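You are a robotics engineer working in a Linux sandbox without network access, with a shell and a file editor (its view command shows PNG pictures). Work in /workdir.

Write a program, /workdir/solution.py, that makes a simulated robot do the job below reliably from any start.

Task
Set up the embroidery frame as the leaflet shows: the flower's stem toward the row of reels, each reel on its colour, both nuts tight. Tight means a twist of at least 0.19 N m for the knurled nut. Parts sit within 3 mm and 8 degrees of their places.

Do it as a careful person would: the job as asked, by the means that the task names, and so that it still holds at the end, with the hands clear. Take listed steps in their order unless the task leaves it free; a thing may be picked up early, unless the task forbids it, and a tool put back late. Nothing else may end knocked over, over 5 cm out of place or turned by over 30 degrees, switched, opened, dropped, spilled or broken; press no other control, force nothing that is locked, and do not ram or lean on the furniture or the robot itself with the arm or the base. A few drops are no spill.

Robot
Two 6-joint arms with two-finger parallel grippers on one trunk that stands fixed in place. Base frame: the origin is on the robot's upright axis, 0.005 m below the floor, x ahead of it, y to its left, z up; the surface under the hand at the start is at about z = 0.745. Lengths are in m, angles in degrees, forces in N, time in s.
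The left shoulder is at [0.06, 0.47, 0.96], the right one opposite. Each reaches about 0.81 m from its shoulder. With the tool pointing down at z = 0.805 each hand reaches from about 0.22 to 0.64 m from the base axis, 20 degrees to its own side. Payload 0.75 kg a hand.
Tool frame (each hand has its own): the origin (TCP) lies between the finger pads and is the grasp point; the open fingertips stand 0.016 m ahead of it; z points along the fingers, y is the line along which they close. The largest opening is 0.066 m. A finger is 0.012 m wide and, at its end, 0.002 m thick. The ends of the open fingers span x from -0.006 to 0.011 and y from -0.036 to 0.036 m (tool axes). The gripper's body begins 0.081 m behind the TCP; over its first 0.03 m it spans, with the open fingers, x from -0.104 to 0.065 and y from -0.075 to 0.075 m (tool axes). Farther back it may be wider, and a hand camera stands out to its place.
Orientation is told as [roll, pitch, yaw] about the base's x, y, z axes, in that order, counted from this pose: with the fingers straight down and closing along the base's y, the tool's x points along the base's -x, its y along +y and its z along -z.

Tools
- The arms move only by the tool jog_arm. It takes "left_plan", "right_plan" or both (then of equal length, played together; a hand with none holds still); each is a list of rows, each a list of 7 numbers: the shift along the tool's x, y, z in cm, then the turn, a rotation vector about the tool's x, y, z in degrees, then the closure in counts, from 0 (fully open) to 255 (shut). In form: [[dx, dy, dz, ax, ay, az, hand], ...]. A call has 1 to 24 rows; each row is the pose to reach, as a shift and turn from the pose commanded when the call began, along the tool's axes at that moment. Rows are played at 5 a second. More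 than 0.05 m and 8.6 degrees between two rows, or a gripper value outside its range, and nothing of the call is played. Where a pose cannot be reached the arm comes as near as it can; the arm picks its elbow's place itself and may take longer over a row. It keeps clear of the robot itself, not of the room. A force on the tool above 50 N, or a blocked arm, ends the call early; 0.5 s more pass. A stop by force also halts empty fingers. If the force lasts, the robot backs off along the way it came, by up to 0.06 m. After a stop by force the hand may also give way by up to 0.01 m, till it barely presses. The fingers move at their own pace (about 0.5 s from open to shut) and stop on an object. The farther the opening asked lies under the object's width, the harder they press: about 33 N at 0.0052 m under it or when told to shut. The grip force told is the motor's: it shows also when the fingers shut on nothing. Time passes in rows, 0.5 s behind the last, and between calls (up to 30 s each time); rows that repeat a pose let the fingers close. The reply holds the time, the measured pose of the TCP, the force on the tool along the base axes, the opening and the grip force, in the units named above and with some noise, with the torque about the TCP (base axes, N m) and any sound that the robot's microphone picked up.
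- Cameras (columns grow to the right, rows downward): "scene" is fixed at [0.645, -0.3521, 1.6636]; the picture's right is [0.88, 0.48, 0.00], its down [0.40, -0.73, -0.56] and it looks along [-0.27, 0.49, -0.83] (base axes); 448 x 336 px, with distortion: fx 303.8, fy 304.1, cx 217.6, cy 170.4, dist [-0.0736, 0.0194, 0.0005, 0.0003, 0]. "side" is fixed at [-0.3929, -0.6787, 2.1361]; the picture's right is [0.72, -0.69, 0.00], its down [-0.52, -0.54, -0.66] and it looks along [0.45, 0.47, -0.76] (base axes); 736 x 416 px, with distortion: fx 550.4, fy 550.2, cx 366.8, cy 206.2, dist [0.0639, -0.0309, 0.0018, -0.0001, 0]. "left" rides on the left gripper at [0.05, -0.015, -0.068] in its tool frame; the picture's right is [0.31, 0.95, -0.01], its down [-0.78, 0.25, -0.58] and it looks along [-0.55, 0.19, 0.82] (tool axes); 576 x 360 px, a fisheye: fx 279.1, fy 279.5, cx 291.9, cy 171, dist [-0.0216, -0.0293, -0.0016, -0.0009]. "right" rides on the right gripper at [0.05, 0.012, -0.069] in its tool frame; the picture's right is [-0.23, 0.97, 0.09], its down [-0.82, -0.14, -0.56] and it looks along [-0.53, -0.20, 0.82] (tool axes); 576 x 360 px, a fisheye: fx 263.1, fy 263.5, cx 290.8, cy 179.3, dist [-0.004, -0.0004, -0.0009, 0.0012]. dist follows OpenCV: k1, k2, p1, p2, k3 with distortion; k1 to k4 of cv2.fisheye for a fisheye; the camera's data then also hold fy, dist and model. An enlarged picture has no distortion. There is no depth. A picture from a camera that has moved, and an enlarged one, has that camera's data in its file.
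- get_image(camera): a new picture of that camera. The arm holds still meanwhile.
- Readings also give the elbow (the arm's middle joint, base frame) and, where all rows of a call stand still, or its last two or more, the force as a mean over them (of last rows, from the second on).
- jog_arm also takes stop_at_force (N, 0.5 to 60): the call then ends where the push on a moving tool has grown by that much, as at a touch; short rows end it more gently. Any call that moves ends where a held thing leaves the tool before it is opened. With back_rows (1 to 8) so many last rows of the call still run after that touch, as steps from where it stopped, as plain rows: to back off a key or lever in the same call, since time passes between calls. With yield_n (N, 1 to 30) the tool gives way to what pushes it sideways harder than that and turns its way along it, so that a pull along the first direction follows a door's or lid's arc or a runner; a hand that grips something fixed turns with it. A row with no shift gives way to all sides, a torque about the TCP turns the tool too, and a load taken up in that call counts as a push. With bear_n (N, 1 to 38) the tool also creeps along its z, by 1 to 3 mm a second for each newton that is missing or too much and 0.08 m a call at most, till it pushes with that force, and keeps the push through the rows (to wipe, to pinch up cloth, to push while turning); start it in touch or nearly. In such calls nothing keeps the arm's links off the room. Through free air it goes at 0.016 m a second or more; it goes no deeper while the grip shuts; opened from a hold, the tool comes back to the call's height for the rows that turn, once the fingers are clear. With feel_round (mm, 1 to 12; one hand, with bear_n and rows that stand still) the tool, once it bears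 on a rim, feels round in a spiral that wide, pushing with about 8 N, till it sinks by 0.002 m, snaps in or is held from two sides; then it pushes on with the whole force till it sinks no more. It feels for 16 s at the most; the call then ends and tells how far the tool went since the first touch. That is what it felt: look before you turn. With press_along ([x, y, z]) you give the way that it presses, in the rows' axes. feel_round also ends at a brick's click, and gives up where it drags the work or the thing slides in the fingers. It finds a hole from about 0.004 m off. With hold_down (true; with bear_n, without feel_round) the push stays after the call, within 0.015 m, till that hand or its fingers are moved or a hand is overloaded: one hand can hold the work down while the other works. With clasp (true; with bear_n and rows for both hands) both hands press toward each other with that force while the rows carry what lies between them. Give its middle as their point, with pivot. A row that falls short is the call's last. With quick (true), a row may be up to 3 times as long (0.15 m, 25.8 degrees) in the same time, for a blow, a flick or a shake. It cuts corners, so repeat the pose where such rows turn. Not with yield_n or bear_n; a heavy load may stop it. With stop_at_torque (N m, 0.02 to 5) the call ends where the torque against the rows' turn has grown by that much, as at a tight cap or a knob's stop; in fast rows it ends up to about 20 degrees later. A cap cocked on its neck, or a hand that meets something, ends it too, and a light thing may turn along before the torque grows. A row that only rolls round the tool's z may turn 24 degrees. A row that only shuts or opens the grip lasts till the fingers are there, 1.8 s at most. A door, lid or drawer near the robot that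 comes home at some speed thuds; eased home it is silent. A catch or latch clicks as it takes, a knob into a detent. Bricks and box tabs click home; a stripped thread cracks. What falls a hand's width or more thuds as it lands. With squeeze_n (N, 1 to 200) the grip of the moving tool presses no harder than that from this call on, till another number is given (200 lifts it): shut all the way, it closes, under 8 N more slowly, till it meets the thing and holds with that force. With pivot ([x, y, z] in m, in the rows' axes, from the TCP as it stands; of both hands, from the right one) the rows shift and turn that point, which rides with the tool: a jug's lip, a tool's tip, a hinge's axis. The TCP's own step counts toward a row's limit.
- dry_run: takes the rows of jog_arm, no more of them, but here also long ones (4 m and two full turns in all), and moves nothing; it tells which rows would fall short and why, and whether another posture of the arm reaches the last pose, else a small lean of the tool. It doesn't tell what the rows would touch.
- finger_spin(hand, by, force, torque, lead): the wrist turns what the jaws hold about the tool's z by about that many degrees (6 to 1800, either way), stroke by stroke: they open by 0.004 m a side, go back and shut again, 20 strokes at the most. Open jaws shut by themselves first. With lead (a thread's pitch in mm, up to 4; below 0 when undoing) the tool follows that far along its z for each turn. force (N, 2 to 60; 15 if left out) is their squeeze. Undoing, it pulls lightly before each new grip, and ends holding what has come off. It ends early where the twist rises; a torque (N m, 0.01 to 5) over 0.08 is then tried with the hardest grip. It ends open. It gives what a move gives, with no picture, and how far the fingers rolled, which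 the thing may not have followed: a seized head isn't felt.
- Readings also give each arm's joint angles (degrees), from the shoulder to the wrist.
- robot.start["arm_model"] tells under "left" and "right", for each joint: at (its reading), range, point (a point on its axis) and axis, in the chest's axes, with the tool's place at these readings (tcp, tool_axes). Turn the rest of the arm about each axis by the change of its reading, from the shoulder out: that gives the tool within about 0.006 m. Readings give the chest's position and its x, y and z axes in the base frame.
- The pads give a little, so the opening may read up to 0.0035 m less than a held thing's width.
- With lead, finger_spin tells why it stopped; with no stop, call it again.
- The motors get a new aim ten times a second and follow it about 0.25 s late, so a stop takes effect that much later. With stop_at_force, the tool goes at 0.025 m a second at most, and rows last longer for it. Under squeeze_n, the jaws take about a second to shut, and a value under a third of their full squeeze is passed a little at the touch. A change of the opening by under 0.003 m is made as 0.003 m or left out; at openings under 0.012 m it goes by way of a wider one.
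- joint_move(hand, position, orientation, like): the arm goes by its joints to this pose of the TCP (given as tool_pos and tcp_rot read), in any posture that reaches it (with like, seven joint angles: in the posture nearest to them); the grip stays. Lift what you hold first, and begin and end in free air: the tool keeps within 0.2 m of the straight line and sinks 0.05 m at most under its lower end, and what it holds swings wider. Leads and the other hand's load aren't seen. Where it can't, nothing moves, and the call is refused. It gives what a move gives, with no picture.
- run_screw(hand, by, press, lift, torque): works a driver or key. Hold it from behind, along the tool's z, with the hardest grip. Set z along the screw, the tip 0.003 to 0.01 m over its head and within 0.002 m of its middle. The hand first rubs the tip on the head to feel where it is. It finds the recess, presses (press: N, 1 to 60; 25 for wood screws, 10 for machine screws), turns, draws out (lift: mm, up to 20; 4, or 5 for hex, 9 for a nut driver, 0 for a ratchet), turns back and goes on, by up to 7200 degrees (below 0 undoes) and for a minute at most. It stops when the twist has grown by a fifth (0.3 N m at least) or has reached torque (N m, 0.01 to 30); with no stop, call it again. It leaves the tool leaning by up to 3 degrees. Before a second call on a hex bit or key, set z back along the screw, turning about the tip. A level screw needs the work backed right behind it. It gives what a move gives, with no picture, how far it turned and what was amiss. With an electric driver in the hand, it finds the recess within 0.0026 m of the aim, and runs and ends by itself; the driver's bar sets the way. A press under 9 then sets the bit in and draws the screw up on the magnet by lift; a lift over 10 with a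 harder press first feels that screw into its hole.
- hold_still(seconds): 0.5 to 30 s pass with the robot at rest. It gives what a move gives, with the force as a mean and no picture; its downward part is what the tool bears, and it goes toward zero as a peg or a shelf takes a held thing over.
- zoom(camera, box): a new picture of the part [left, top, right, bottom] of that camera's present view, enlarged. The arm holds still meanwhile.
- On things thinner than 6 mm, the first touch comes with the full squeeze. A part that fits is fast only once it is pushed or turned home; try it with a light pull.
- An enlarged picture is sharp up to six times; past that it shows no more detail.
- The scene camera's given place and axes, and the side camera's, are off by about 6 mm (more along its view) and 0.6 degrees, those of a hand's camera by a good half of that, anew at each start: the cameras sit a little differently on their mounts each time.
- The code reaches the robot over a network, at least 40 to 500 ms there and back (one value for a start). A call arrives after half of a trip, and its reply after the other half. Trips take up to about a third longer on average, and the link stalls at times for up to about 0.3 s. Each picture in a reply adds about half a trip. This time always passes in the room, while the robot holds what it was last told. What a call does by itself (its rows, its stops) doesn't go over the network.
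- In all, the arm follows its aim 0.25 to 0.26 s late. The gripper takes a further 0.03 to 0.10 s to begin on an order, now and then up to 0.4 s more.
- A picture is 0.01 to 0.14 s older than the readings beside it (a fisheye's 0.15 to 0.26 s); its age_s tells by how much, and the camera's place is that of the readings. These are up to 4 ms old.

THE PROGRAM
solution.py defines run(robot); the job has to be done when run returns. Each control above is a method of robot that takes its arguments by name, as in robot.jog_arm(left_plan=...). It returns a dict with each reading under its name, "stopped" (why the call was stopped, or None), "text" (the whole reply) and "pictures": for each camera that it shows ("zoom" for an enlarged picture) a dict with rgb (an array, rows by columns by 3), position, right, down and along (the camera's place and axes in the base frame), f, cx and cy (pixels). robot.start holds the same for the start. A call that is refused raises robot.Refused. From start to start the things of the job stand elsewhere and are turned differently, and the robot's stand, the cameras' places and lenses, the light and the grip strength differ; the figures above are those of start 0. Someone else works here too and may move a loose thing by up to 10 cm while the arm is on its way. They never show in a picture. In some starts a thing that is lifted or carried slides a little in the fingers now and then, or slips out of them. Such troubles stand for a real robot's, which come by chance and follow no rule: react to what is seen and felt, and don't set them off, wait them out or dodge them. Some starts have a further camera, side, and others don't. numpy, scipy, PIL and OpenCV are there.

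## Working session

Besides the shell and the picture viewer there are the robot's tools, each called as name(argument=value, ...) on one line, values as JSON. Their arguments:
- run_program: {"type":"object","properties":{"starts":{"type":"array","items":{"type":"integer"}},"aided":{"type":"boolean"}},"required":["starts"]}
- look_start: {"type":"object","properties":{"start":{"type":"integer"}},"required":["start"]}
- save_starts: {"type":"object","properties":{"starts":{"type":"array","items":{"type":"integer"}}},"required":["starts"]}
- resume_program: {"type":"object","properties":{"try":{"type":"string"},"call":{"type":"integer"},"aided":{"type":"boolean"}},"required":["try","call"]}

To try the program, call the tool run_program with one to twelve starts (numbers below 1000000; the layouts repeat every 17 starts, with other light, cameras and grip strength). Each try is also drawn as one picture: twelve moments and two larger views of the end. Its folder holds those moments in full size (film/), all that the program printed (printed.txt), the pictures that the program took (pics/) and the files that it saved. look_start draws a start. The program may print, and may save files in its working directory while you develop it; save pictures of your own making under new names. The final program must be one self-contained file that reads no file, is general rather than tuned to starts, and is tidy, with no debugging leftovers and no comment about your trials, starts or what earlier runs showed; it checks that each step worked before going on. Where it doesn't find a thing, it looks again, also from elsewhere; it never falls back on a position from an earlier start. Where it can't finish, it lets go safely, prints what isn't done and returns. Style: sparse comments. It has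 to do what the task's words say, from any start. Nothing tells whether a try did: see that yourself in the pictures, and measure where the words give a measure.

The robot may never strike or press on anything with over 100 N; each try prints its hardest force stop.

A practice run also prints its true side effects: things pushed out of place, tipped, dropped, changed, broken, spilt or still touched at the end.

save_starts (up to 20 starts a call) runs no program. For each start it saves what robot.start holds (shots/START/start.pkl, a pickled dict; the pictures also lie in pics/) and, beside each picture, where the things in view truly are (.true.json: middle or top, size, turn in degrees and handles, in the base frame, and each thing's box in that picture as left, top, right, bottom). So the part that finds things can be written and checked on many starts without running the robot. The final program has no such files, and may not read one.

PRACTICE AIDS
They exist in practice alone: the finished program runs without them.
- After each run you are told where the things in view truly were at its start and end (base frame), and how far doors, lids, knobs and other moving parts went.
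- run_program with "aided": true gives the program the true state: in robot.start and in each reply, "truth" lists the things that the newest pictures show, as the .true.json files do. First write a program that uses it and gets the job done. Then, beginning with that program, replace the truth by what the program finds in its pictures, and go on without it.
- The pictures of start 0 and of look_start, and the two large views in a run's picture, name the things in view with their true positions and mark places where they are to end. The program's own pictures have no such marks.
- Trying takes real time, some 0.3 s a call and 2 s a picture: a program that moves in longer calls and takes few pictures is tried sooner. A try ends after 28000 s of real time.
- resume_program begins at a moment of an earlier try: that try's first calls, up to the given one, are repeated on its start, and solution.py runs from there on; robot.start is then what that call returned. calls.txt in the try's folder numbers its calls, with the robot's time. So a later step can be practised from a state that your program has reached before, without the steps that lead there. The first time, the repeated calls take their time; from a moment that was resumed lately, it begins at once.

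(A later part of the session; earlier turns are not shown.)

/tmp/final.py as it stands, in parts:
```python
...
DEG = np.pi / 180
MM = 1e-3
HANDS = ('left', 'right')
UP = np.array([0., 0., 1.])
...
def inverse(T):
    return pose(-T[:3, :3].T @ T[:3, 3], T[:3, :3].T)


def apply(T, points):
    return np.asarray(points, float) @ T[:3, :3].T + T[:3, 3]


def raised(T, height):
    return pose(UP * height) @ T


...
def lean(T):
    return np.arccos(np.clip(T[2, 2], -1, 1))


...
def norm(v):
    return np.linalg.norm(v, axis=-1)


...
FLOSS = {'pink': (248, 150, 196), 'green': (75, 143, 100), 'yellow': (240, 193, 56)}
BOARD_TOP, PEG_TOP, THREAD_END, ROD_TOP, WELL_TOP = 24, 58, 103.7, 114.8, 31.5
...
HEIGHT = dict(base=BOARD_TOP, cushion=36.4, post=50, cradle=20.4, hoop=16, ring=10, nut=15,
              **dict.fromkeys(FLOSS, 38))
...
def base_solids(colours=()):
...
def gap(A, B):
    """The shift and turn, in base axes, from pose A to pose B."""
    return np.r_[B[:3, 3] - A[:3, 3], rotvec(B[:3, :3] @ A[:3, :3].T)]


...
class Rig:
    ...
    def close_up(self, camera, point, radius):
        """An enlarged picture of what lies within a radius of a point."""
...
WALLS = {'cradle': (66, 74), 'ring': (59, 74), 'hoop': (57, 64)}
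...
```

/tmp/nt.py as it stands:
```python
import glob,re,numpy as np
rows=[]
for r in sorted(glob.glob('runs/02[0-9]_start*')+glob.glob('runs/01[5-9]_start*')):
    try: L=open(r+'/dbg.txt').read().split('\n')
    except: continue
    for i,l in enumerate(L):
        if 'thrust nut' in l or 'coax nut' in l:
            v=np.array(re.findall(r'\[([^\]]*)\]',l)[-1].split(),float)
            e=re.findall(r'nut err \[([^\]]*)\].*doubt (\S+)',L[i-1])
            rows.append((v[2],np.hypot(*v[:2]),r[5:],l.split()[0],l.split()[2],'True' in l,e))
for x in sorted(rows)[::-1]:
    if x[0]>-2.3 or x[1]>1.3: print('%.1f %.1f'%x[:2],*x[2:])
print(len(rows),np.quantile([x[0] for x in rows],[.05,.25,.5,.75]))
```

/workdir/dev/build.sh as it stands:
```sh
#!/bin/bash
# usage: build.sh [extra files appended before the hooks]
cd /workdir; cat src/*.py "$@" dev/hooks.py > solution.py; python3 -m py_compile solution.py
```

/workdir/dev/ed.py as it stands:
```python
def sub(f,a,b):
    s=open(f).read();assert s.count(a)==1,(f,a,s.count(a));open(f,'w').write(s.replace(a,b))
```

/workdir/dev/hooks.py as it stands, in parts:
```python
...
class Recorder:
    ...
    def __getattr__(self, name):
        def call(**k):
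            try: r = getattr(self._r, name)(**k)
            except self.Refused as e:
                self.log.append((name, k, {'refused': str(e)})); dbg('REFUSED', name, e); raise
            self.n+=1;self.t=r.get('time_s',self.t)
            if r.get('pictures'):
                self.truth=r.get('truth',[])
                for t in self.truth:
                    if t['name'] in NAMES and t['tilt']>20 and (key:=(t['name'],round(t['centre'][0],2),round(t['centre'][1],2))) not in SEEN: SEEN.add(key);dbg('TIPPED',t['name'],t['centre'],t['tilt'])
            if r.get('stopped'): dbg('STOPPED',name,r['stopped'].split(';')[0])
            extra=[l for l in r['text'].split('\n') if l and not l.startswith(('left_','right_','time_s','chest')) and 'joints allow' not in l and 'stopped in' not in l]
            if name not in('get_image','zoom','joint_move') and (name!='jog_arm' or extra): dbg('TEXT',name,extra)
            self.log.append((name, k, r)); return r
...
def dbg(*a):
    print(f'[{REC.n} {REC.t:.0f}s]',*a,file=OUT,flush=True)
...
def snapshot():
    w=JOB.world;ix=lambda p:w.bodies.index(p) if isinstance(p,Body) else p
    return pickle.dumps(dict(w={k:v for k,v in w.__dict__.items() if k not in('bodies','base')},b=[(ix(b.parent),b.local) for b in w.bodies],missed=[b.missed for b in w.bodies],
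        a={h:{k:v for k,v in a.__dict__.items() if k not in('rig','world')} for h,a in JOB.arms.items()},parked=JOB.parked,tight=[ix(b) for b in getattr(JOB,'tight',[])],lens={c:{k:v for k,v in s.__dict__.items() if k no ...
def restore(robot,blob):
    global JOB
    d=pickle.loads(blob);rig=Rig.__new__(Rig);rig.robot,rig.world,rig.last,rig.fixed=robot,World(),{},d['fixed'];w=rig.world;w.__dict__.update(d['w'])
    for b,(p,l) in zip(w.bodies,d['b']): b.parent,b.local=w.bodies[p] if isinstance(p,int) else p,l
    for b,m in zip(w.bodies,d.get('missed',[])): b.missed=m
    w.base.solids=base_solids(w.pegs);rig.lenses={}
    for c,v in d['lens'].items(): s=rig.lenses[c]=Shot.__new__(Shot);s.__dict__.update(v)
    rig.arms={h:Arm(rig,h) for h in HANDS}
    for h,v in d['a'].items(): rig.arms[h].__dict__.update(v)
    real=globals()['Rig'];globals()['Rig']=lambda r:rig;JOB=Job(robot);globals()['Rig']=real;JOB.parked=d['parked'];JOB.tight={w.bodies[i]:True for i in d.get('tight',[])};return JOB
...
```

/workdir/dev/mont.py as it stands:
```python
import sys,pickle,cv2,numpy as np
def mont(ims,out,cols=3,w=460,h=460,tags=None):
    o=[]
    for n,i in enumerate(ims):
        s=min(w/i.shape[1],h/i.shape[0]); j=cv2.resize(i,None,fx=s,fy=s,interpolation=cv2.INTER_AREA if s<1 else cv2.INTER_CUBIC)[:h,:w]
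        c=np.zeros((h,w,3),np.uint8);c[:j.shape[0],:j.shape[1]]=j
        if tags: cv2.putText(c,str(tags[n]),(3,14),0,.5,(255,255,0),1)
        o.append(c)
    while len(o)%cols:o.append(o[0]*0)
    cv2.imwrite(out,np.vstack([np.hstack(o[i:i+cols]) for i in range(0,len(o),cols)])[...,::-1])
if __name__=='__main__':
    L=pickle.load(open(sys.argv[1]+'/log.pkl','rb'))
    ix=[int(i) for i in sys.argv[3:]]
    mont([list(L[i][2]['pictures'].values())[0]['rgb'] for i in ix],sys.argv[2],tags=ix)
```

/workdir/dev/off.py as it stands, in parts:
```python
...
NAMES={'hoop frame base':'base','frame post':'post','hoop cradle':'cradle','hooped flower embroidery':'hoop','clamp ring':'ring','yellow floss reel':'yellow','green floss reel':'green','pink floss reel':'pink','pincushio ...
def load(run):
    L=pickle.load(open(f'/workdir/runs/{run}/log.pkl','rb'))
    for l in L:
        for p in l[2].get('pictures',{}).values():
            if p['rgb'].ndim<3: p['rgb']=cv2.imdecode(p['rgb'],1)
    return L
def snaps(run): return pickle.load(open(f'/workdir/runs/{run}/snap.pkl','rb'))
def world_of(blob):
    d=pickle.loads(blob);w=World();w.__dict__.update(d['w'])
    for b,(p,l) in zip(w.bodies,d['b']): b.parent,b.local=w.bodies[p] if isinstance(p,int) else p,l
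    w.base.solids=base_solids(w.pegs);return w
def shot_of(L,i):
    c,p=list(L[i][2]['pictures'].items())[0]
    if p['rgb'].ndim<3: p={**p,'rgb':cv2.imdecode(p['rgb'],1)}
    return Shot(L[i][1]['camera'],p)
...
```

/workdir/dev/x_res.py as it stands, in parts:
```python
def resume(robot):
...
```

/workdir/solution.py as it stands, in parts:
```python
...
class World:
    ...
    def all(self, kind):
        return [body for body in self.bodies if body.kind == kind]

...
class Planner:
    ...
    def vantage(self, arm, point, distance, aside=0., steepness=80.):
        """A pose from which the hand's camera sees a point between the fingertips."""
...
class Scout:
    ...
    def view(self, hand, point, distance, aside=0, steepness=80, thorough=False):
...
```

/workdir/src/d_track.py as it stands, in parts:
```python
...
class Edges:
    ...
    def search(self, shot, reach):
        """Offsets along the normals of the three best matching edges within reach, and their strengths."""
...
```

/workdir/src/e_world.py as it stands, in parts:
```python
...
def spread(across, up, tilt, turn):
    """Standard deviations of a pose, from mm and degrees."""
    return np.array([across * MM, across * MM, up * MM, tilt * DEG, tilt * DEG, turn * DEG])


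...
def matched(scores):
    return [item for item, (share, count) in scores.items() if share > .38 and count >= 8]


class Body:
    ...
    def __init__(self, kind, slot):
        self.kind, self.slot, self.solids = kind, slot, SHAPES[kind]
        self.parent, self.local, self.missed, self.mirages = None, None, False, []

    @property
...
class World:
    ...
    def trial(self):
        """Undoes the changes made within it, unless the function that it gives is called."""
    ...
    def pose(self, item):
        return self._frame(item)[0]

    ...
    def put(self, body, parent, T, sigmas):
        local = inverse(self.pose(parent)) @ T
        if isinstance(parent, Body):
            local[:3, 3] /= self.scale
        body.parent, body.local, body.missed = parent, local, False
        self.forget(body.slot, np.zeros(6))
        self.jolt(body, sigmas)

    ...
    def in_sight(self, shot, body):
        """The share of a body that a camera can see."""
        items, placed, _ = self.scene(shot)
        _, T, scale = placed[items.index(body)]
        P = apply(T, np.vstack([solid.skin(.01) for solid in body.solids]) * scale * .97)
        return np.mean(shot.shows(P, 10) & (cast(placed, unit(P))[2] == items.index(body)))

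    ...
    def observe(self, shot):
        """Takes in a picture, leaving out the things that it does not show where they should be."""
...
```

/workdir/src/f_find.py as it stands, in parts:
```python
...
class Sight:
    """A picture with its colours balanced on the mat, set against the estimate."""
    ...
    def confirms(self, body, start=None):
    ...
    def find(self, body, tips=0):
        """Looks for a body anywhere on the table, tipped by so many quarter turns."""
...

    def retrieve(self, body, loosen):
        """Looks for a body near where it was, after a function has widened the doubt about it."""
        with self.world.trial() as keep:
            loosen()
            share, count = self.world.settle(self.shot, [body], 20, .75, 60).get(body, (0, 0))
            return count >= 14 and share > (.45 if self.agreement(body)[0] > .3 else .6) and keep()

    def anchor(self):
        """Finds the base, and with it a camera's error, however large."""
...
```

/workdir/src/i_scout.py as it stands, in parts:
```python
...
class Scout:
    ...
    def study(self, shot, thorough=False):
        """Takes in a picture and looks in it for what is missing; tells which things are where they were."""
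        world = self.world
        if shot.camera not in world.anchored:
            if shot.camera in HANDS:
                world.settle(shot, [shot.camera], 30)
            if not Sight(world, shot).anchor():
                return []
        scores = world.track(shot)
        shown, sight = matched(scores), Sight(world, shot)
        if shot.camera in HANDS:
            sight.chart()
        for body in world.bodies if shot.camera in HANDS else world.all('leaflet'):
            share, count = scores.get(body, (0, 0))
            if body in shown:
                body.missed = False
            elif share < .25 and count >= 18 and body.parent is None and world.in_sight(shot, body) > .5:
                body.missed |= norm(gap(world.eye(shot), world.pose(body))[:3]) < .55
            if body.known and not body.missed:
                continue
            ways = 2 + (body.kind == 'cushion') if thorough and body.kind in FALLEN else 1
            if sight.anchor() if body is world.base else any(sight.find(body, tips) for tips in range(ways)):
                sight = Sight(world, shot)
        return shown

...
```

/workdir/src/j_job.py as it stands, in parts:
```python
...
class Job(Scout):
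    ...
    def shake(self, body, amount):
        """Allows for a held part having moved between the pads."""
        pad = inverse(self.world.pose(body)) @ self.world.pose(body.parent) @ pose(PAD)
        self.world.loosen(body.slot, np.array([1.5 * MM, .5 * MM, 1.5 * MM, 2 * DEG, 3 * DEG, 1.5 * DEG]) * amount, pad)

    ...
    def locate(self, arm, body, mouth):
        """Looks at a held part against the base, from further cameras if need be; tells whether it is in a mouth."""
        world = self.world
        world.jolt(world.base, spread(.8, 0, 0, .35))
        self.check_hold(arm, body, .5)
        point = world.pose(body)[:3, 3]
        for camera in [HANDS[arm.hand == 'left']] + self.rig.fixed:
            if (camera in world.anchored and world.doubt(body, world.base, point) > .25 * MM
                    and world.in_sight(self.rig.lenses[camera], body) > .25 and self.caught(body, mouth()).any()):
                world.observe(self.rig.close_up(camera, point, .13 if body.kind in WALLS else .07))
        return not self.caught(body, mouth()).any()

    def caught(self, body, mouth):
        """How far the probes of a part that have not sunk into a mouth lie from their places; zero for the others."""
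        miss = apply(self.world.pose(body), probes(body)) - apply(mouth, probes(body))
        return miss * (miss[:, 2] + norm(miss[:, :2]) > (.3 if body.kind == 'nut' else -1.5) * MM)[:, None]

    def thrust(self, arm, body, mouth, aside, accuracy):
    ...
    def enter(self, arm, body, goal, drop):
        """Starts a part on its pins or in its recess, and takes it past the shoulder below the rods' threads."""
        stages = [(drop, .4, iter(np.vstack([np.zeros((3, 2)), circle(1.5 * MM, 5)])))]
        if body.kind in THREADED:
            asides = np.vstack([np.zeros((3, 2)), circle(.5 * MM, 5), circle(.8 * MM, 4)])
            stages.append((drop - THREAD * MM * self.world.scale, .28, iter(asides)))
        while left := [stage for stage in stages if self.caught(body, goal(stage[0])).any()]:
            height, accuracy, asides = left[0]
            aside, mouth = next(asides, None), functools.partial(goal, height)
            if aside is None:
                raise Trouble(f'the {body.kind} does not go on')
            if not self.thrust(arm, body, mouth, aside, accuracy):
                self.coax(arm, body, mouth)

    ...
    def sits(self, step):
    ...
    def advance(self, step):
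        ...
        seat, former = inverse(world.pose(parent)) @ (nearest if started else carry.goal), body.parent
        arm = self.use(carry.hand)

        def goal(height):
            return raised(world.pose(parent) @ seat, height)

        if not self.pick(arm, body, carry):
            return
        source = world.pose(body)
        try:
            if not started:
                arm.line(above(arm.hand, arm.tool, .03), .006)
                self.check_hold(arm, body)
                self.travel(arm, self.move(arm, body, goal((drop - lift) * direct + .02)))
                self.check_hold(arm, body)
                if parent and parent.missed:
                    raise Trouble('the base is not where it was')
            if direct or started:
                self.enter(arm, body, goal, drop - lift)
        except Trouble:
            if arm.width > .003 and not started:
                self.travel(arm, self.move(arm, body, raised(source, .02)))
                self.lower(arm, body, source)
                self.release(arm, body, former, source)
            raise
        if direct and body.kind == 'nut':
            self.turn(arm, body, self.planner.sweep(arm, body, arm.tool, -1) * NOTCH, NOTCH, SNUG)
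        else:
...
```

View /workdir/pics/show.png

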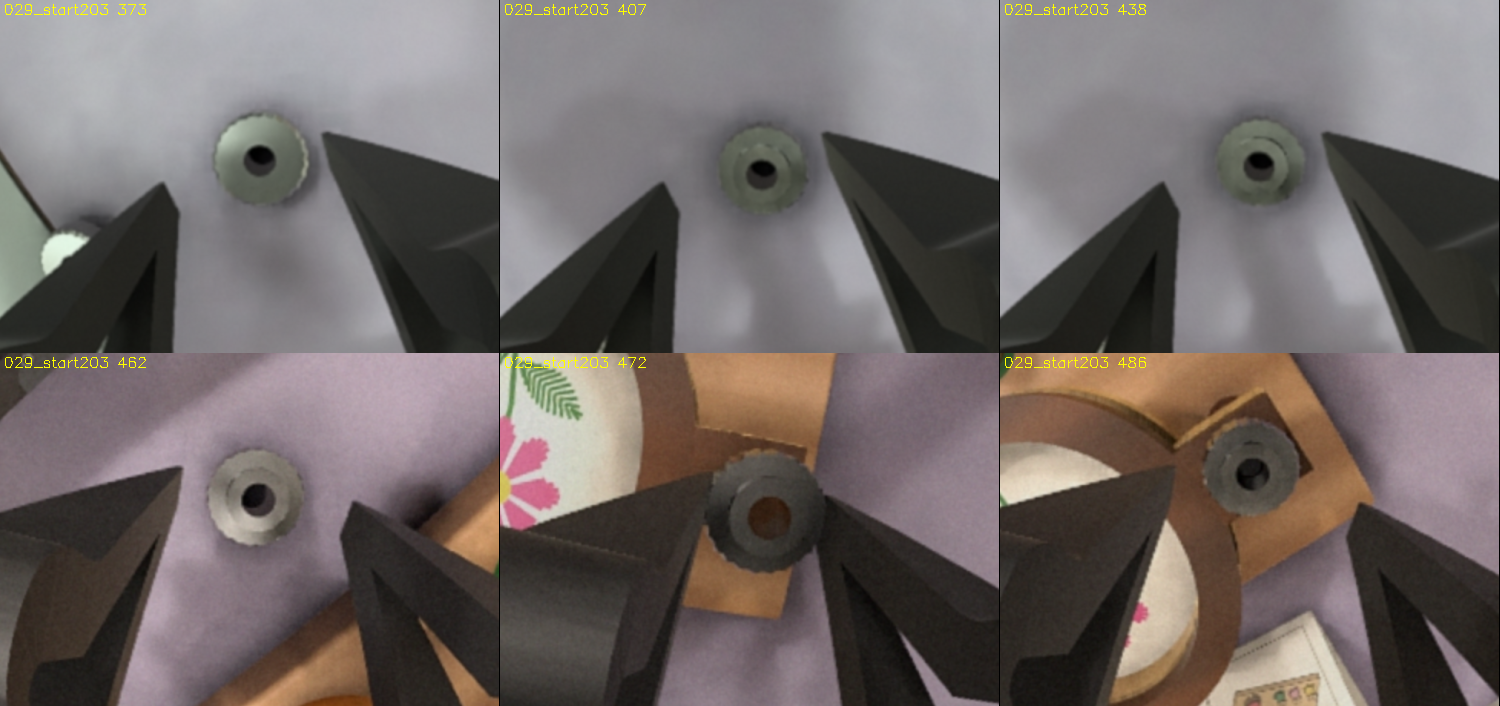

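```bash
cd /workdir && cat > /tmp/sc.py <<'E'
import glob,re,numpy as np,collections
rows=[]
for r in sorted(glob.glob('runs/02[0-9]_start*')):
    try: L=open(r+'/dbg.txt').read().split('\n')
    except: continue
    for i,l in enumerate(L):
        m=re.search(r'see (\w+) z (.*)\| (\w+) err \[([^\]]*)\]',l)
        if m:
            k=m[3][:4];s=re.findall(k+r':([\d.]+)/(\d+)',m[2])
            if s:
                sh,c=max(((float(a),int(b)) for a,b in s),key=lambda t:t[1])
                rows.append((r[5:],int(l.split()[0][1:]),m[1],k,sh,c,np.array(m[4].split(),float)))
print(len(rows))
seen=set()
for x in rows:
    if x[4]<.38 and x[5]>=18 and (x[0],x[3],x[2]) not in seen: seen.add((x[0],x[3],x[2]));print(*x)
E
python3 /tmp/sc.py
```

```text
1215
020_start1 165 left cush 0.21 35 [0.9 0.9 1.1]
020_start1 210 right post 0.08 67 [ 1.  -0.1  1.3]
020_start1 211 scene post 0.25 35 [ 1.2 -0.3  1.3]
020_start1 413 right nut 0.37 23 [-0.3  0.1  0.7]
020_start13 172 scene cush 0.24 29 [ 0.4 -0.6  2.7]
020_start13 232 scene post 0.12 50 [ 2.2 -0.5  0.7]
020_start15 229 right crad 0.1 166 [ 0.5 -0.5  5.5]
020_start15 230 side crad 0.29 232 [ 0.5 -0.4  5.5]
020_start15 231 scene crad 0.22 339 [ 1.5 -0.4  5.5]
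020_start16 76 left pink 0.06 28 [2.  2.2 3.9]
020_start16 77 scene pink 0.35 25 [1.8 2.1 3.9]
020_start16 175 right post 0.28 70 [ 1.4 -1.   1. ]
020_start2 106 left yell 0.31 63 [-0.4  0.4  0.2]
020_start3 46 scene pink 0.35 19 [-0.4  0.8  0.6]
020_start4 411 right nut 0.28 23 [-0.5  0.4  1.4]
020_start9 54 scene yell 0.35 35 [1.4 1.6 0.7]
021_start103 68 scene pink 0.31 45 [-0.7  0.8  0.6]
021_start103 174 left cush 0.14 64 [ 0.3 -0.2  1. ]
021_start108 157 left cush 0.08 63 [0.1 0.6 0.4]
021_start110 155 scene cush 0.25 22 [-0.5  0.2  0.4]
021_start114 265 left post 0.04 48 [-0.4 -0.1  0.1]
021_start116 148 side cush 0.35 24 [-0.3 -0.4  0.6]
021_start116 223 left post 0.15 88 [0.1 0.2 5.6]
026_start2 309 left cush 0.35 41 [0.5 0.5 0.9]
027_start107 162 right pink 0.3 63 [-0.7  0.1  2.4]
027_start115 173 left cush 0.31 38 [ 0.3 -0.4  1. ]
027_start117 147 scene post 0.33 35 [0.8 0.9 0.9]
027_start121 146 scene cush 0.32 36 [ 0.1 -0.   0.5]
027_start121 268 right crad 0.34 470 [-0.2 -0.3  1.9]
027_start121 269 side crad 0.13 122 [-0.2 -1.3  4.9]
027_start125 368 right ring 0.12 168 [1.6 0.  0.1]
027_start125 369 side ring 0.32 112 [1.4 0.1 0.1]
027_start125 370 scene ring 0.36 147 [1.3 0.1 0.2]
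028_start140 720 right nut 0.33 21 [ 2.  -0.5  0.7]
028_start146 430 right ring 0.34 216 [ 1.  -0.4  1.6]
029_start201 222 right post 0.17 46 [ 0.9 -0.7  0.6]
029_start202 241 right crad 0.3 129 [-0.7 -0.1  0.9]
029_start202 290 left hoop 0.37 112 [0.9 0.4 0.8]
029_start206 184 left post 0.18 87 [1.6 0.3 5.1]
029_start206 186 scene post 0.2 36 [1.6 1.2 5.1]
029_start209 224 left post 0.18 88 [2.8 1.7 3. ]
029_start212 109 side gree 0.17 28 [-0.2 -0.4  0.8]
029_start216 328 right crad 0.09 412 [0.7 0.  7.9]
```

```bash
cd /workdir && export OMP_NUM_THREADS=1 OPENBLAS_NUM_THREADS=1 && python3 /tmp/sc.py | tail -n +2 > /tmp/cases.txt && cat > /tmp/sc2.py <<'E'
exec(open('/workdir/dev/off.py').read())
def err(w,b,tr):
    def c(b): return apply(w.pose(b),UP*(ROD_TOP if b.kind=='base' else HEIGHT[b.kind])*MM*w.scale/2)
    def t(b):
        ts=[t for t in tr if NAMES.get(t['name'])==b.kind]
        return min(ts,key=lambda t:norm(t['centre']-c(b))) if ts else None
    if not t(b) or not t(w.base): return None
    return ((c(b)-t(b)['centre'])-(c(w.base)-t(w.base)['centre'])).round(4)/MM, round(lean(w.pose(b))/DEG,1),t(b)['tilt']
last=None
for l in open('/tmp/cases.txt'):
    run,n,cam,k=l.split()[:4];n=int(n)
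    if run!=last:
        try: L=pickle.load(open(f'/workdir/runs/{run}/log.pkl','rb'));S=snaps(run);last=run
        except Exception as e: continue
    idx=[i for i,x in enumerate(L) if 'refused' not in x[2]][n]
    try: w=world_of(S['pic',idx])
    except Exception as e: print(run,n,e);continue
    sh=shot_of(L,idx);b=next(b for b in w.bodies if b.parent in HANDS);tr=L[idx][2]['truth']
    s=w.observe(sh).get(b);e0=err(w,b,tr)
    j=Job.__new__(Job);j.world=w
    t=time.time();ok=Sight(w,sh).retrieve(b,lambda:j.shake(b,3.5))
    print(run,n,cam,k,'%.2f/%d'%s if s else s,e0,'->',*((err(w,b,tr),'%.2f'%w.observe(sh).get(b,(0,))[0]) if ok else ()),'%.1fs'%(time.time()-t))
E
python3 /tmp/sc2.py 2>&1 | sed 's/array//g; s/np.float64//g; s/  */ /g'
```

```text
12.3 5.7 028_start139 [847 coax False [('-0.5 -0.1 0.8', '0.54')]
12.3 5.6 028_start139 [802 coax False [('-0.2 -0.5 0.8', '0.54')]
12.3 5.5 028_start139 [862 coax False [('-0.6 -0.8 0.8', '0.55')]
12.2 7.5 028_start139 [787 coax False [(' 0. -0. 0.7', '0.54')]
12.1 5.7 028_start139 [800 thrust False [('-0.9 -0.5 0.7', '0.54')]
12.1 5.4 028_start139 [892 coax False [('-0.1 0.3 0.7', '0.56')]
12.1 4.6 028_start139 [785 thrust False [('-0.4 -0.5 0.6', '0.55')]
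12.1 3.8 028_start139 [877 coax False [('-0.6 0. 0.7', '0.56')]
12.0 7.2 028_start139 [1108 coax False [('-0.6 0.3 0.5', '0.55')]
12.0 7.0 028_start139 [1033 coax False []
12.0 6.0 028_start139 [1093 coax False [('-1.1 -0. 0.5', '0.56')]
12.0 5.8 028_start139 [1209 coax False [('-0.4 0.4 0.9', '0.54')]
12.0 5.3 028_start139 [860 thrust False [('-0.8 -0.8 0.5', '0.54')]
12.0 4.4 028_start139 [875 thrust False [(' 0. -0.6 0.5', '0.57')]
12.0 3.4 028_start139 [845 thrust False [('-0.5 -0. 0.5', '0.55')]
12.0 3.1 028_start139 [1123 coax False [('-1. 0.3 0.5', '0.55')]
11.9 6.8 028_start139 [1227 coax False [('-0.4 0.8 0.9', '0.55')]
11.8 6.6 028_start139 [1048 coax False []
11.8 6.3 028_start139 [1106 thrust False [('-0.3 -0.3 0.3', '0.55')]
11.8 5.9 028_start139 [1018 coax False []
11.7 6.0 028_start139 [1245 coax False [('-0.1 0.3 0.7', '0.53')]
11.7 5.7 028_start139 [1260 thrust False [('-0.6 -0.2 0.7', '0.53')]
11.7 5.4 028_start139 [1263 coax False [('0. 0.1 0.7', '0.54')]
11.7 4.7 028_start139 [1091 thrust False [('-0.3 0.4 0.2', '0.56')]
11.7 4.4 028_start139 [1206 thrust False [('-0.5 0.1 0.7', '0.55')]
11.7 4.1 028_start139 [890 thrust False [('-0.9 -0.1 0.2', '0.55')]
11.6 6.0 028_start139 [1242 thrust False [('-0.2 0.3 0.6', '0.55')]
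11.6 4.9 028_start139 [1224 thrust False [('-0. 0.9 0.6', '0.55')]
11.6 4.3 028_start139 [1016 thrust False []
11.6 3.7 028_start139 [1281 coax False [('-0.8 0.8 0.6', '0.53')]
11.5 5.4 028_start139 [1031 thrust False []
11.5 5.4 028_start139 [1046 thrust False []
11.5 4.0 028_start139 [1278 thrust False [('-0.6 0.7 0.5', '0.53')]
11.5 3.9 028_start139 [1121 thrust False [('-0.2 -0.2 0. ', '0.54')]
11.3 4.5 029_start203 [658 coax False [(' 0.6 -0. 0.8', '0.42')]
11.3 3.0 029_start203 [602 coax False [(' 1.2 -0.1 0.8', '0.46')]
11.1 5.8 029_start203 [584 coax False [(' 0.6 -0.6 0.6', '0.45')]
11.1 3.7 029_start203 [673 thrust False [(' 0.6 -0.9 0.6', '0.42')]
11.1 3.3 029_start203 [599 thrust False [(' 0.9 -0.5 0.7', '0.45')]
11.1 2.9 029_start203 [676 coax False [(' 1. -0.6 0.6', '0.43')]
11.0 2.3 029_start203 [655 thrust False [(' 0.4 -0.4 0.5', '0.44')]
10.9 4.2 029_start203 [581 thrust False [(' 1. -0.1 0.5', '0.46')]
0.4 2.5 021_start106 [556 coax False [('-0.3 -1. 1.1', '0.28')]
0.4 1.5 021_start106 [553 thrust False [(' 0.6 -0.4 1.1', '0.28')]
0.2 2.9 027_start109 [493 coax False [(' 0.2 -0.3 0.1', '0.31')]
0.2 1.4 027_start115 [542 thrust False [('0.3 0.6 0.4', '0.30')]
0.0 2.2 027_start109 [490 thrust False [('-0.6 -0.4 0.9', '0.31')]
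0.0 1.8 021_start110 [520 thrust False [('0.8 0.6 0.5', '0.24')]
-0.1 1.8 028_start143 [773 thrust False [(' 0.8 -0. -0.2', '0.29')]
-0.1 1.3 029_start214 [556 thrust False [(' 0.5 -0.5 -0.2', '0.40')]
-0.3 0.3 027_start117 [336 thrust True [(' 0.2 -0.2 0.5', '0.77')]
-0.5 0.7 029_start200 [491 thrust True [(' 1.3 0.3 -0.3', '0.72')]
-0.6 0.5 020_start9 [374 thrust True [(' 0.4 -0. 0.5', '0.64')]
-0.7 0.5 021_start114 [446 thrust True [('0.2 0.2 0.5', '0.71')]
-0.8 0.3 028_start145 [527 thrust True [('-0. 0.2 0.2', '0.64')]
-1.0 0.4 021_start111 [362 thrust True [(' 1.1 -0.2 0.1', '0.56')]
-1.0 0.2 029_start213 [352 thrust True [(' 0.2 -1.1 0. ', '0.51')]
-1.1 0.5 027_start121 [711 thrust True [(' 0.3 -0.6 0. ', '0.55')]
-1.1 0.4 021_start111 [498 thrust True [('-0. -1. 0.1', '0.62')]
-1.2 1.1 020_start15 [345 thrust True [('-0.6 -0.4 0.7', '0.67')]
-1.3 0.5 028_start145 [671 thrust True [(' 0.5 0.8 -0.2', '0.56')]
-1.3 0.1 029_start213 [460 thrust True [('-0.9 -0.5 -0.3', '0.54')]
-1.4 1.1 029_start202 [455 thrust True [('-0.3 -1.5 0.4', '0.82')]
-1.4 0.2 027_start117 [457 thrust True [('-0.1 -0.2 0.4', '0.62')]
-1.4 0.2 021_start112 [575 thrust True [('-0.1 -0.6 1.6', '0.73')]
-1.4 0.2 021_start103 [642 thrust True [('-0.1 0.3 0.6', '0.56')]
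-1.5 0.4 027_start120 [628 thrust True [('0.2 0.3 0.5', '0.63')]
-1.5 0.4 021_start104 [638 thrust True [('-0.4 -1. -0.4', '0.60')]
-1.5 0.4 020_start2 [346 thrust True [(' 0.1 -0.9 -0.5', '0.75')]
-1.5 0.2 029_start206 [536 thrust True [(' 0.8 -0.6 -0.3', '0.52')]
-1.7 0.8 028_start140 [728 thrust True [(' 1.3 -0.3 1.1', '0.65')]
-1.7 0.4 027_start120 [446 thrust True [('0.2 0.4 0.3', '0.59')]
-1.7 0.3 029_start206 [346 thrust True [(' 0.3 0.1 -0.6', '0.67')]
-1.7 0.3 029_start202 [353 thrust True [(' 0.2 -0.2 0.2', '0.60')]
-1.7 0.1 027_start116 [515 thrust True [(' 0.4 -0.5 0. ', '0.41')]
-1.8 0.5 029_start201 [396 thrust True [('-0.6 -0.6 -0.3', '0.59')]
-1.8 0.2 020_start1 [419 thrust True [('0.2 0.4 0.2', '0.71')]
-1.8 0.1 029_start205 [659 thrust True [(' 0.4 -0.3 0.2', '0.59')]
-1.9 0.7 029_start212 [580 thrust True [('1.1 0.4 0.6', '0.54')]
-1.9 0.6 027_start119 [505 thrust True [('-0.6 -0.3 0.2', '0.53')]
-1.9 0.4 027_start116 [400 thrust True [('-0.2 0.4 -0.2', '0.49')]
-1.9 0.4 029_start201 [504 thrust True [(' 0.4 0.7 -0.4', '0.41')]
-1.9 0.2 021_start106 [562 thrust True [('-0.5 0.4 0.8', '0.57')]
-1.9 0.2 020_start4 [413 thrust True [('-0.7 -0.2 0.8', '0.64')]
-1.9 0.1 021_start108 [406 thrust True [('0.2 0.3 0.3', '0.50')]
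-2.0 0.6 027_start121 [392 thrust True [(' 0.1 0.2 -0.9', '0.71')]
-2.0 0.5 029_start205 [434 thrust True [('-0.9 0.3 0. ', '0.63')]
-2.0 0.2 027_start125 [593 thrust True [('-0.1 0.3 0.2', '0.49')]
-2.0 0.2 027_start109 [499 thrust True [(' 0.7 -0.5 0.9', '0.57')]
-2.0 0.2 021_start106 [439 thrust True [(' 1.2 -0.2 0.7', '0.49')]
-2.0 0.1 021_start103 [465 thrust True [('-0.7 0.5 0.1', '0.63')]
-2.1 1.1 021_start104 [381 thrust True [(' 0.5 1. -1.1', '0.79')]
-2.1 0.4 020_start14 [376 thrust True [('-0.6 0.2 -0.5', '0.54')]
-2.1 0.2 027_start125 [691 thrust True [('-0.3 -0.1 0.1', '0.65')]
-2.2 0.6 020_start8 [406 thrust True [(' 0.1 -0.4 0.2', '0.69')]
-2.2 0.4 029_start212 [441 thrust True [('0.8 0.8 0.3', '0.69')]
-2.2 0.2 029_start208 [492 thrust True [('-0.5 -0.3 0.6', '0.58')]
-2.2 0.1 029_start208 [367 thrust True [(' 1.5 -0.3 0.6', '0.52')]
-2.2 0.1 028_start144 [622 thrust True [('-0.3 -0.5 0.3', '0.55')]
-3.3 1.4 029_start203 [477 thrust True [(' 0.1 -0.7 1.2', '0.66')]
-3.9 1.6 028_start139 [587 thrust True [('-2.2 -0. -1.4', '0.60')]
132 [-3.845 -2.25 -1.45 11.5 ]
020_start1 165 left cush 0.17/44 (([0.9, 0.9, 1.1]), (0.3), 2) -> (([0.2, 0.6, 0.6]), (2.8), 2) 0.47 0.8s
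020_start1 210 right post 0.08/68 (([ 1. , -0.1, 1.3]), (0.7), 1) -> (([ 0.2, 0.8, -0.2]), (0.7), 1) 0.66 0.7s
020_start1 211 scene post 0.24/38 (([ 1.2, -0.3, 1.3]), (0.7), 1) -> (([ 0.5, -0.1, -0.4]), (0.7), 1) 0.70 0.6s
020_start1 413 right nut 0.71/23 (([-0.1, 0.1, 0.5]), (0.8), 1) -> (([-0.2, 0.1, 0.4]), (1.1), 1) 0.75 0.6s
020_start13 172 scene cush 0.17/37 (([ 0.4, -0.5, 2.7]), (0.3), 1) -> (([ 0.1, -0.5, 1. ]), (1.3), 1) 0.68 0.7s
020_start13 232 scene post 0.08/55 (([ 2.2, -0.5, 0.7]), (0.7), 1) -> (([ 1.5, -0.6, -0.7]), (0.6), 1) 0.74 0.6s
020_start15 229 right crad 0.10/165 (([ 0.5, -0.5, 5.5]), (0.9), 2) -> (([-0.4, -0.6, -0.2]), (2.6), 2) 0.70 1.3s
020_start15 230 side crad 0.28/240 (([ 0.5, -0.4, 5.5]), (0.9), 2) -> (([-0.4, -0.4, 0.6]), (2.4), 2) 0.69 1.5s
020_start15 231 scene crad 0.22/338 (([ 1.5, -0.4, 5.5]), (0.9), 2) -> (([ 0.5, -0.6, -0. ]), (2.6), 2) 0.72 1.4s
020_start16 76 left pink 0.06/28 (([2. , 2.2, 3.9]), (0.2), 0) -> (([0.8, 1.7, 1.6]), (0.6), 0) 0.81 0.2s
020_start16 77 scene pink 0.31/34 (([1.8, 2.1, 3.9]), (0.2), 0) -> (([ 1.2, 0.5, -0.3]), (6.5), 0) 0.63 0.7s
020_start16 175 right post 0.26/76 (([ 1.4, -1. , 1. ]), (0.6), 1) -> (([1.1, 0.4, 4.6]), (0.7), 1) 0.72 0.8s
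020_start2 106 left yell 0.25/74 (([-0.4, 0.4, 0.2]), (0.8), 0) -> (([-0.6, 0.8, -0.3]), (0.3), 0) 0.52 0.8s
020_start3 46 scene pink 0.31/20 (([-0.4, 0.8, 0.6]), (0.8), 1) -> (([0.3, 0.6, 0.2]), (1.7), 1) 0.60 0.6s
020_start4 411 right nut 0.59/32 (([-0.2, 0.2, 1. ]), (1.0), 0) -> (([-0.4, 0.4, 0.9]), (0.4), 0) 0.63 0.7s
020_start9 54 scene yell 0.34/37 (([1.4, 1.6, 0.7]), (0.9), 1) -> (([ 1.3, 0.9, -0.4]), (0.6), 1) 0.85 0.1s
021_start103 68 scene pink 0.31/45 (([-0.7, 0.8, 0.6]), (0.6), 1) -> (([-2.1, 1.7, 1.2]), (0.5), 1) 0.70 0.8s
021_start103 174 left cush 0.14/64 (([ 0.3, -0.2, 1. ]), (0.3), 1) -> 0.7s
021_start108 157 left cush 0.08/63 (([0.1, 0.6, 0.4]), (0.3), 0) -> 0.7s
021_start110 155 scene cush 0.25/24 (([-0.5, 0.2, 0.4]), (2.0), 1) -> (([0.1, 0.1, 1. ]), (1.4), 1) 0.73 0.1s
021_start114 265 left post 0.04/49 (([-0.4, -0.1, 0.1]), (0.6), 1) -> 0.6s
021_start116 148 side cush 0.35/24 (([-0.3, -0.4, 0.6]), (0.5), 2) -> (([ 1. , -1.8, -5.6]), (3.7), 2) 0.55 0.8s
021_start116 223 left post 0.13/99 (([0.1, 0.2, 5.6]), (0.1), 0) -> (([0.7, 0.1, 1.8]), (0.5), 0) 0.75 0.6s
026_start2 309 left cush 0.35/41 (([0.5, 0.5, 0.9]), (0.3), 3) -> (([-0.1, 0.2, 0.4]), (3.1), 3) 0.66 0.7s
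027_start107 162 right pink 0.30/63 (([-0.7, 0.1, 2.4]), (0.3), 0) -> (([-0.8, -0.6, 1. ]), (0.1), 0) 0.84 0.2s
027_start115 173 left cush 0.31/38 (([ 0.3, -0.4, 1. ]), (4.2), 5) -> (([ 0.2, -0.6, 0.5]), (4.0), 5) 0.51 0.7s
027_start117 147 scene post 0.33/35 (([0.8, 0.9, 0.9]), (0.7), 0) -> (([ 0.7, -0.3, -0.2]), (2.0), 0) 0.77 0.1s
027_start121 146 scene cush 0.32/36 (([ 0.1, -0. , 0.5]), (0.5), 3) -> (([ 0.5, -0.1, -0.7]), (1.4), 3) 0.53 0.7s
027_start121 268 right crad 0.34/470 (([-0.2, -0.3, 1.9]), (0.6), 1) -> (([-0.5, 0.6, -0.1]), (0.8), 1) 0.72 1.5s
027_start121 269 side crad 0.13/122 (([-0.2, -1.3, 4.9]), (0.6), 1) -> (([-0.6, 0.3, 1.4]), (0.5), 1) 0.89 0.2s
027_start125 368 right ring 0.12/168 (([1.6, 0. , 0.1]), (0.6), 1) -> (([ 0.4, 0.1, -0.8]), (0.6), 1) 0.79 0.3s
027_start125 369 side ring 0.32/112 (([1.4, 0.1, 0.1]), (0.6), 1) -> (([ 0.2, -0.1, -0.9]), (0.6), 1) 0.90 0.2s
027_start125 370 scene ring 0.36/147 (([1.3, 0.1, 0.2]), (0.6), 1) -> (([ 0.2, 0. , -0.7]), (0.6), 1) 0.76 0.1s
028_start140 720 right nut 0.33/21 (([ 2. , -0.5, 0.7]), (0.4), 1) -> 0.5s
028_start146 430 right ring 0.34/216 (([ 1. , -0.4, 1.6]), (0.3), 0) -> (([ 0.3, 0.2, -0.1]), (0.2), 0) 0.82 0.3s
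029_start201 222 right post 0.17/46 (([ 0.9, -0.7, 0.6]), (0.4), 0) -> (([ 0.1, 0.3, -1. ]), (0.6), 0) 0.70 0.7s
029_start202 241 right crad 0.30/129 (([-0.7, -0.1, 0.9]), (0.3), 0) -> (([-0.7, -0.3, -0.4]), (0.3), 0) 0.79 0.2s
029_start202 290 left hoop 0.37/112 (([0.9, 0.4, 0.8]), (0.5), 0) -> (([0. , 0.7, 0.1]), (0.4), 0) 0.86 0.2s
029_start206 184 left post 0.18/87 (([1.6, 0.3, 5.1]), (0.2), 0) -> (([ 1.2, -1.3, -1.1]), (0.6), 0) 0.79 0.4s
029_start206 186 scene post 0.20/36 (([1.6, 1.2, 5.1]), (2.3), 0) -> (([0.3, 1.2, 0.9]), (0.6), 0) 0.75 0.6s
029_start209 224 left post 0.18/88 (([2.8, 1.7, 3. ]), (0.8), 1) -> (([2.1, 0.2, 0. ]), (0.7), 1) 0.69 1.0s
029_start212 109 side gree 0.17/28 (([-0.2, -0.4, 0.8]), (0.6), 0) -> (([0.3, 1.3, 1.3]), (0.8), 0) 0.91 0.1s
029_start216 328 right crad 0.09/412 (([0.7, 0. , 7.9]), (0.5), 2) -> (([ 0.1, -0.8, 0.6]), (2.3), 2) 0.82 0.3s
```

```bash
cd /workdir && mv /tmp/nt.py dev/nutin.py; rm -rf /tmp/__pycache__; cp -r src /tmp/src_bak5; cat dev/ed.py; cat dev/x_res.py; cat > /tmp/e1.py <<'E'
exec(open('/workdir/dev/ed.py').read())
sub('j_job','''                world.observe(self.rig.close_up(camera, point, .13 if body.kind in WALLS else .07))
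''','''                shot = self.rig.close_up(camera, point, .13 if body.kind in WALLS else .07)
                share, count = world.observe(shot).get(body, (0, 0))
                if share < .35 and count >= 25:
                    Sight(world, shot).retrieve(body, lambda: self.shake(body, 3.5))
''')
sub('j_job','''    def caught(self, body, mouth):
''','''    def caught(self, body, mouth, lenient=False):
''')
sub('j_job','''        return miss * (miss[:, 2] + norm(miss[:, :2]) > (.3 if body.kind == 'nut' else -1.5) * MM)[:, None]
''','''        depth = 1.5 if body.kind != 'nut' else -.3 if lenient else .8
        return miss * (miss[:, 2] + norm(miss[:, :2]) > -depth * MM)[:, None]
''')
sub('j_job','''if self.caught(body, goal(stage[0])).any()]''','''if self.caught(body, goal(stage[0]), lenient=True).any()]''')
E
python3 /tmp/e1.py
```

```text
def sub(f,a,b):
    s=open(f).read();assert s.count(a)==1,(f,a,s.count(a));open(f,'w').write(s.replace(a,b))
def resume(robot):
    import glob
    for f in sorted(glob.glob('/workdir/runs/*/snap.pkl'))[::-1]:
        if f.split('/')[-2] in RES:
            run=f.split('/')[-2];n=RES[run]
            L=pickle.load(open(f.replace('snap','log'),'rb'))
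            ref=[l[2] for l in L[:n+1] if 'left_tool_pos' in l[2]][-1]
            mine=robot.start if 'left_tool_pos' in robot.start else robot._r.hold_still(seconds=.5)
            if max(norm(np.subtract(ref[h+'_tool_pos'],mine[h+'_tool_pos'])) for h in HANDS)<.0006:
                return restore(robot,(lambda S:S.get(('mark',n)) or S['pic',n])(pickle.load(open(f,'rb'))))
    raise Exception('no snapshot')Traceback (most recent call last):
  File "/tmp/e1.py", line 2, in <module>
    sub('j_job','''                world.observe(self.rig.close_up(camera, point, .13 if body.kind in WALLS else .07))
    ~~~^^^^^^^^^^^^^^^^^^^^^^^^^^^^^^^^^^^^^^^^^^^^^^^^^^^^^^^^^^^^^^^^^^^^^^^^^^^^^^^^^^^^^^^^^^^^^^^^^^^^^^^^^^^^^^^
    ''','''                shot = self.rig.close_up(camera, point, .13 if body.kind in WALLS else .07)
    ^^^^^^^^^^^^^^^^^^^^^^^^^^^^^^^^^^^^^^^^^^^^^^^^^^^^^^^^^^^^^^^^^^^^^^^^^^^^^^^^^^^^^^^^^^^^^^^^^^
    ...<2 lines>...
                        Sight(world, shot).retrieve(body, lambda: self.shake(body, 3.5))
                        ^^^^^^^^^^^^^^^^^^^^^^^^^^^^^^^^^^^^^^^^^^^^^^^^^^^^^^^^^^^^^^^^
    ''')
    ^^^^
  File "<string>", line 2, in sub
FileNotFoundError: [Errno 2] No such file or directory: 'j_job'
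```

```bash
cd /workdir && cat > dev/ed.py <<'E'
def sub(f,a,b):
    f=f if '/' in f else f'/workdir/src/{f}.py'
    s=open(f).read();assert s.count(a)==1,(f,a,s.count(a));open(f,'w').write(s.replace(a,b))
E
python3 /tmp/e1.py; cat > /tmp/e2.py <<'E'
exec(open('/workdir/dev/ed.py').read())
sub('e_world','''        self.parent, self.local, self.missed, self.mirages = None, None, False, []
''','''        self.parent, self.local, self.missed = None, None, False
        self.mirages, self.places = [], []
''')
sub('f_find','''    def retrieve(self, body, loosen):
''','''    def find_on_base(self, body):
        """Looks for a body at the places on the base to which it was last brought."""
        world = self.world
        for place in body.places:
            with world.trial() as keep:
                world.put(body, world.base, world.pose(world.base) @ place, spread(1.5, 4, 3, 3))
                if self.confirms(body):
                    return keep()
        return False

    def retrieve(self, body, loosen):
''')
sub('i_scout','''            if sight.anchor() if body is world.base else any(sight.find(body, tips) for tips in range(ways)):
''','''            if (sight.anchor() if body is world.base else
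                    sight.find_on_base(body) or any(sight.find(body, tips) for tips in range(ways))):
''')
sub('j_job','''        source = world.pose(body)
        try:
''','''        source, plunge = world.pose(body), (drop - lift) * (direct or started)
        body.places = [raised(seat, height) for height in np.arange(0, plunge + MM, .01) if parent]
        try:
''')
sub('j_job','''goal((drop - lift) * direct + .02)''','''goal(plunge + .02)''')
sub('j_job','''            if direct or started:
                self.enter(arm, body, goal, drop - lift)
''','''            if plunge:
                self.enter(arm, body, goal, plunge)
''')
sub('dev/hooks.py',"missed=[b.missed for b in w.bodies],","missed=[b.missed for b in w.bodies],more=[{k:v for k,v in b.__dict__.items() if k in('places','fell')} for b in w.bodies],")
sub('dev/hooks.py',"    w.base.solids=base_solids(w.pegs);rig.lenses={}","    for b,m in zip(w.bodies,d.get('more',[])): b.__dict__.update(m)\n    w.base.solids=base_solids(w.pegs);rig.lenses={}")
E
python3 /tmp/e2.py; export OMP_NUM_THREADS=1 OPENBLAS_NUM_THREADS=1; cat > dev/onbase.py <<'E'
# find_on_base: hits for parts that are there, false alarms for the next part that is not there yet
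exec(open('/workdir/dev/off.py').read())
st=collections.defaultdict(lambda:[0,0])
for run in sys.argv[1:]:
    L=pickle.load(open(f'/workdir/runs/{run}/log.pkl','rb'));S=snaps(run)
    pics=[i for k,i in S if k=='pic' and L[i][0]=='get_image' and i>30]
    for i in pics[::3]:
        w=world_of(S['pic',i]);j=Job.__new__(Job);j.world=w;j.tight={}
        if not w.base.known or not w.pegs: continue
        sh=shot_of(L,i);sc=w.observe(sh)
        if w.base not in matched(sc): continue
        steps=j.steps();k=next((k for k,s in enumerate(steps) if not j.sits(s)),None)
        if k is None: continue
        for s,there in ((steps[k],0),(steps[k-1],1))[:1+(k>0)]:
            b=s.body
            if not there and b.known and norm(gap(w.pose(b),j.seat(s))[:2])<.03: continue
            with w.trial():
                seat=inverse(w.pose(w.base))@j.seat(s)
                b.places=[raised(seat,h) for h in np.arange(0,(s.mouth-s.height)*MM*w.scale+MM,.01)]
                w.put(b,w.base,j.seat(s),np.zeros(6))
                if w.in_sight(sh,b)<.3: continue
                ok=Sight(w,sh).find_on_base(b);kind='reel' if b.kind in FLOSS else b.kind
                st[kind,there][0]+=bool(ok);st[kind,there][1]+=1
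                if ok and (not there or not j.sits(s)): print(run,i,b.kind,there,(gap(j.seat(s),w.pose(b))[:3]/MM).round(1))
print(dict(st))
E
python3 dev/onbase.py 029_start216 029_start201 029_start205 029_start213 029_start209 | tail -40
```

```text
029_start216 420 cradle 0 [0.  0.  0.2]
029_start216 434 cradle 0 [0.2 0.4 0.1]
029_start216 469 cradle 0 [ 0.3 -0.1  0.1]
029_start216 482 cradle 0 [0.4 0.2 0.3]
029_start216 498 cradle 0 [0.5 0.3 0.1]
029_start216 507 cradle 0 [-0.1  0.2  1. ]
029_start216 513 cradle 0 [-0.   0.   0.3]
029_start216 561 cradle 0 [ 0.7  0.4 -0. ]
029_start216 568 cradle 0 [0.  0.1 0.1]
029_start216 574 cradle 0 [-0.   0.2  0.1]
029_start216 581 cradle 0 [ 0.3  0.3 -0.5]
029_start216 587 cradle 0 [ 0.3  0.3 -0. ]
029_start201 343 hoop 1 [-0.1  1.   3. ]
{('reel', 1): [19, 20], ('reel', 0): [0, 10], ('cushion', 1): [4, 5], ('post', 1): [14, 30], ('cradle', 0): [12, 14], ('ring', 0): [0, 2], ('hoop', 1): [2, 12], ('ring', 1): [5, 17], ('nut', 1): [4, 6], ('hoop', 0): [0, 1], ('cradle', 1): [1, 1], ('post', 0): [0, 2]}
```

```bash
cd /workdir && cat > dev/x_nut.py <<'E'
RES={'029_start203':435,'029_start200':534}
def run(robot):
    job=resume(robot);w=job.world
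    for nut in w.all('nut'):
        if nut.parent is not None: continue
        p=w.pose(nut)[:3,3]
        for hand in HANDS:
            for asp in ((.27,0,50),(.27,40,55),(.27,-40,55),(.33,20,42),(.4,-20,35),(.46,0,50)):
                T=job.planner.vantage(job.arms[hand],p,*asp)
                if T is None: continue
                job.view(hand,p,*asp)
                job.rig.close_up(hand,w.pose(nut)[:3,3]+UP*.007,.03)
E
dev/build.sh dev/x_res.py dev/x_nut.py; tail -c 300 dev/x_res.py | od -c | tail -3; grep -n "^def run\|^RES" solution.py
export OMP_NUM_THREADS=1 OPENBLAS_NUM_THREADS=1; sed 's/pics\[::3\]/pics/; s/\[:1+(k>0)\]/[:1]/' dev/onbase.py > /tmp/onb2.py; (python3 /tmp/onb2.py 029_start201 029_start205 029_start213 029_start209 029_start202 029_start206 029_start208 029_start212 029_start214 > /tmp/onb2.txt 2>&1 &)
```

```text
0000420   s   e       E   x   c   e   p   t   i   o   n   (   '   n   o
0000440       s   n   a   p   s   h   o   t   '   )  \n
0000454
1991:def run(robot):
2017:RES={'029_start203':435,'029_start200':534}
2018:def run(robot):
2130:def run(robot):
```

resume_program(try="029_start203", call=435, aided=true)

```text
start 203: the program ran to its end; ended at 748 s after 0 calls; force stops 0; side effects: none; picture: runs/030_start203/film.png
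truly, at the start (base frame, m): hoop frame base middle [0.398, 0.057, 0.799], turned -85.0 degrees; frame post middle [0.32, -0.203, 0.764], turned -74.0 degrees; frame post middle [0.259, -0.319, 0.764], turned -86.0 degrees; hoop cradle middle [0.279, 0.317, 0.748], turned -96.0 degrees; hooped flower embroidery middle [0.49, -0.2, 0.746], turned -53.0 degrees; clamp ring middle [0.502, 0.352, 0.743], turned 42.0 degrees; yellow floss reel middle [0.359, -0.177, 0.758], turned -51.0 degrees; pink floss reel middle [0.346, -0.242, 0.758], turned -92.0 degrees; green floss reel middle [0.232, -0.123, 0.758], turned 39.0 degrees; pincushion middle [0.396, -0.356, 0.757], turned -76.0 degrees; knurled nut middle [0.461, -0.393, 0.745], turned 170.0 degrees; knurled nut middle [0.464, -0.316, 0.745], turned 128.0 degrees
truly, at the end (base frame, m): 
sure
    return self.rig.last[self.hand + '_contact_force'][2]
           ~~~~~~~~~~~~~^^^^^^^^^^^^^^^^^^^^^^^^^^^^^^
KeyError: 'right_contact_force'

calls 0, real 0 s, cpu 1 s
```

```bash
cd /workdir && python3 - <<'E'
exec(open('/workdir/dev/ed.py').read())
sub('dev/hooks.py',"robot,World(),{},d['fixed']","robot,World(),{h+'_contact_force':[0,0,0] for h in HANDS},d['fixed']")
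E
dev/build.sh dev/x_res.py dev/x_nut.py; cat /tmp/onb2.txt
```

```text
{('reel', 0): [0, 27], ('post', 0): [0, 24], ('cradle', 0): [0, 11], ('hoop', 0): [0, 10], ('ring', 0): [0, 8], ('nut', 0): [0, 7], ('cushion', 0): [0, 5]}
```

resume_program(try="029_start203", call=435, aided=true)

```text
start 203: the program ran to its end; ended at 841 s after 60 calls; force stops 0; side effects: none; picture: runs/031_start203/film.png
truly, at the start (base frame, m): hoop frame base middle [0.398, 0.057, 0.799], turned -85.0 degrees; frame post middle [0.32, -0.203, 0.764], turned -74.0 degrees; frame post middle [0.259, -0.319, 0.764], turned -86.0 degrees; hoop cradle middle [0.279, 0.317, 0.748], turned -96.0 degrees; hooped flower embroidery middle [0.49, -0.2, 0.746], turned -53.0 degrees; clamp ring middle [0.502, 0.352, 0.743], turned 42.0 degrees; yellow floss reel middle [0.359, -0.177, 0.758], turned -51.0 degrees; pink floss reel middle [0.346, -0.242, 0.758], turned -92.0 degrees; green floss reel middle [0.232, -0.123, 0.758], turned 39.0 degrees; pincushion middle [0.396, -0.356, 0.757], turned -76.0 degrees; knurled nut middle [0.461, -0.393, 0.745], turned 170.0 degrees; knurled nut middle [0.464, -0.316, 0.745], turned 128.0 degrees
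truly, at the end (base frame, m): 
calls 60, real 73 s, cpu 4 s
```

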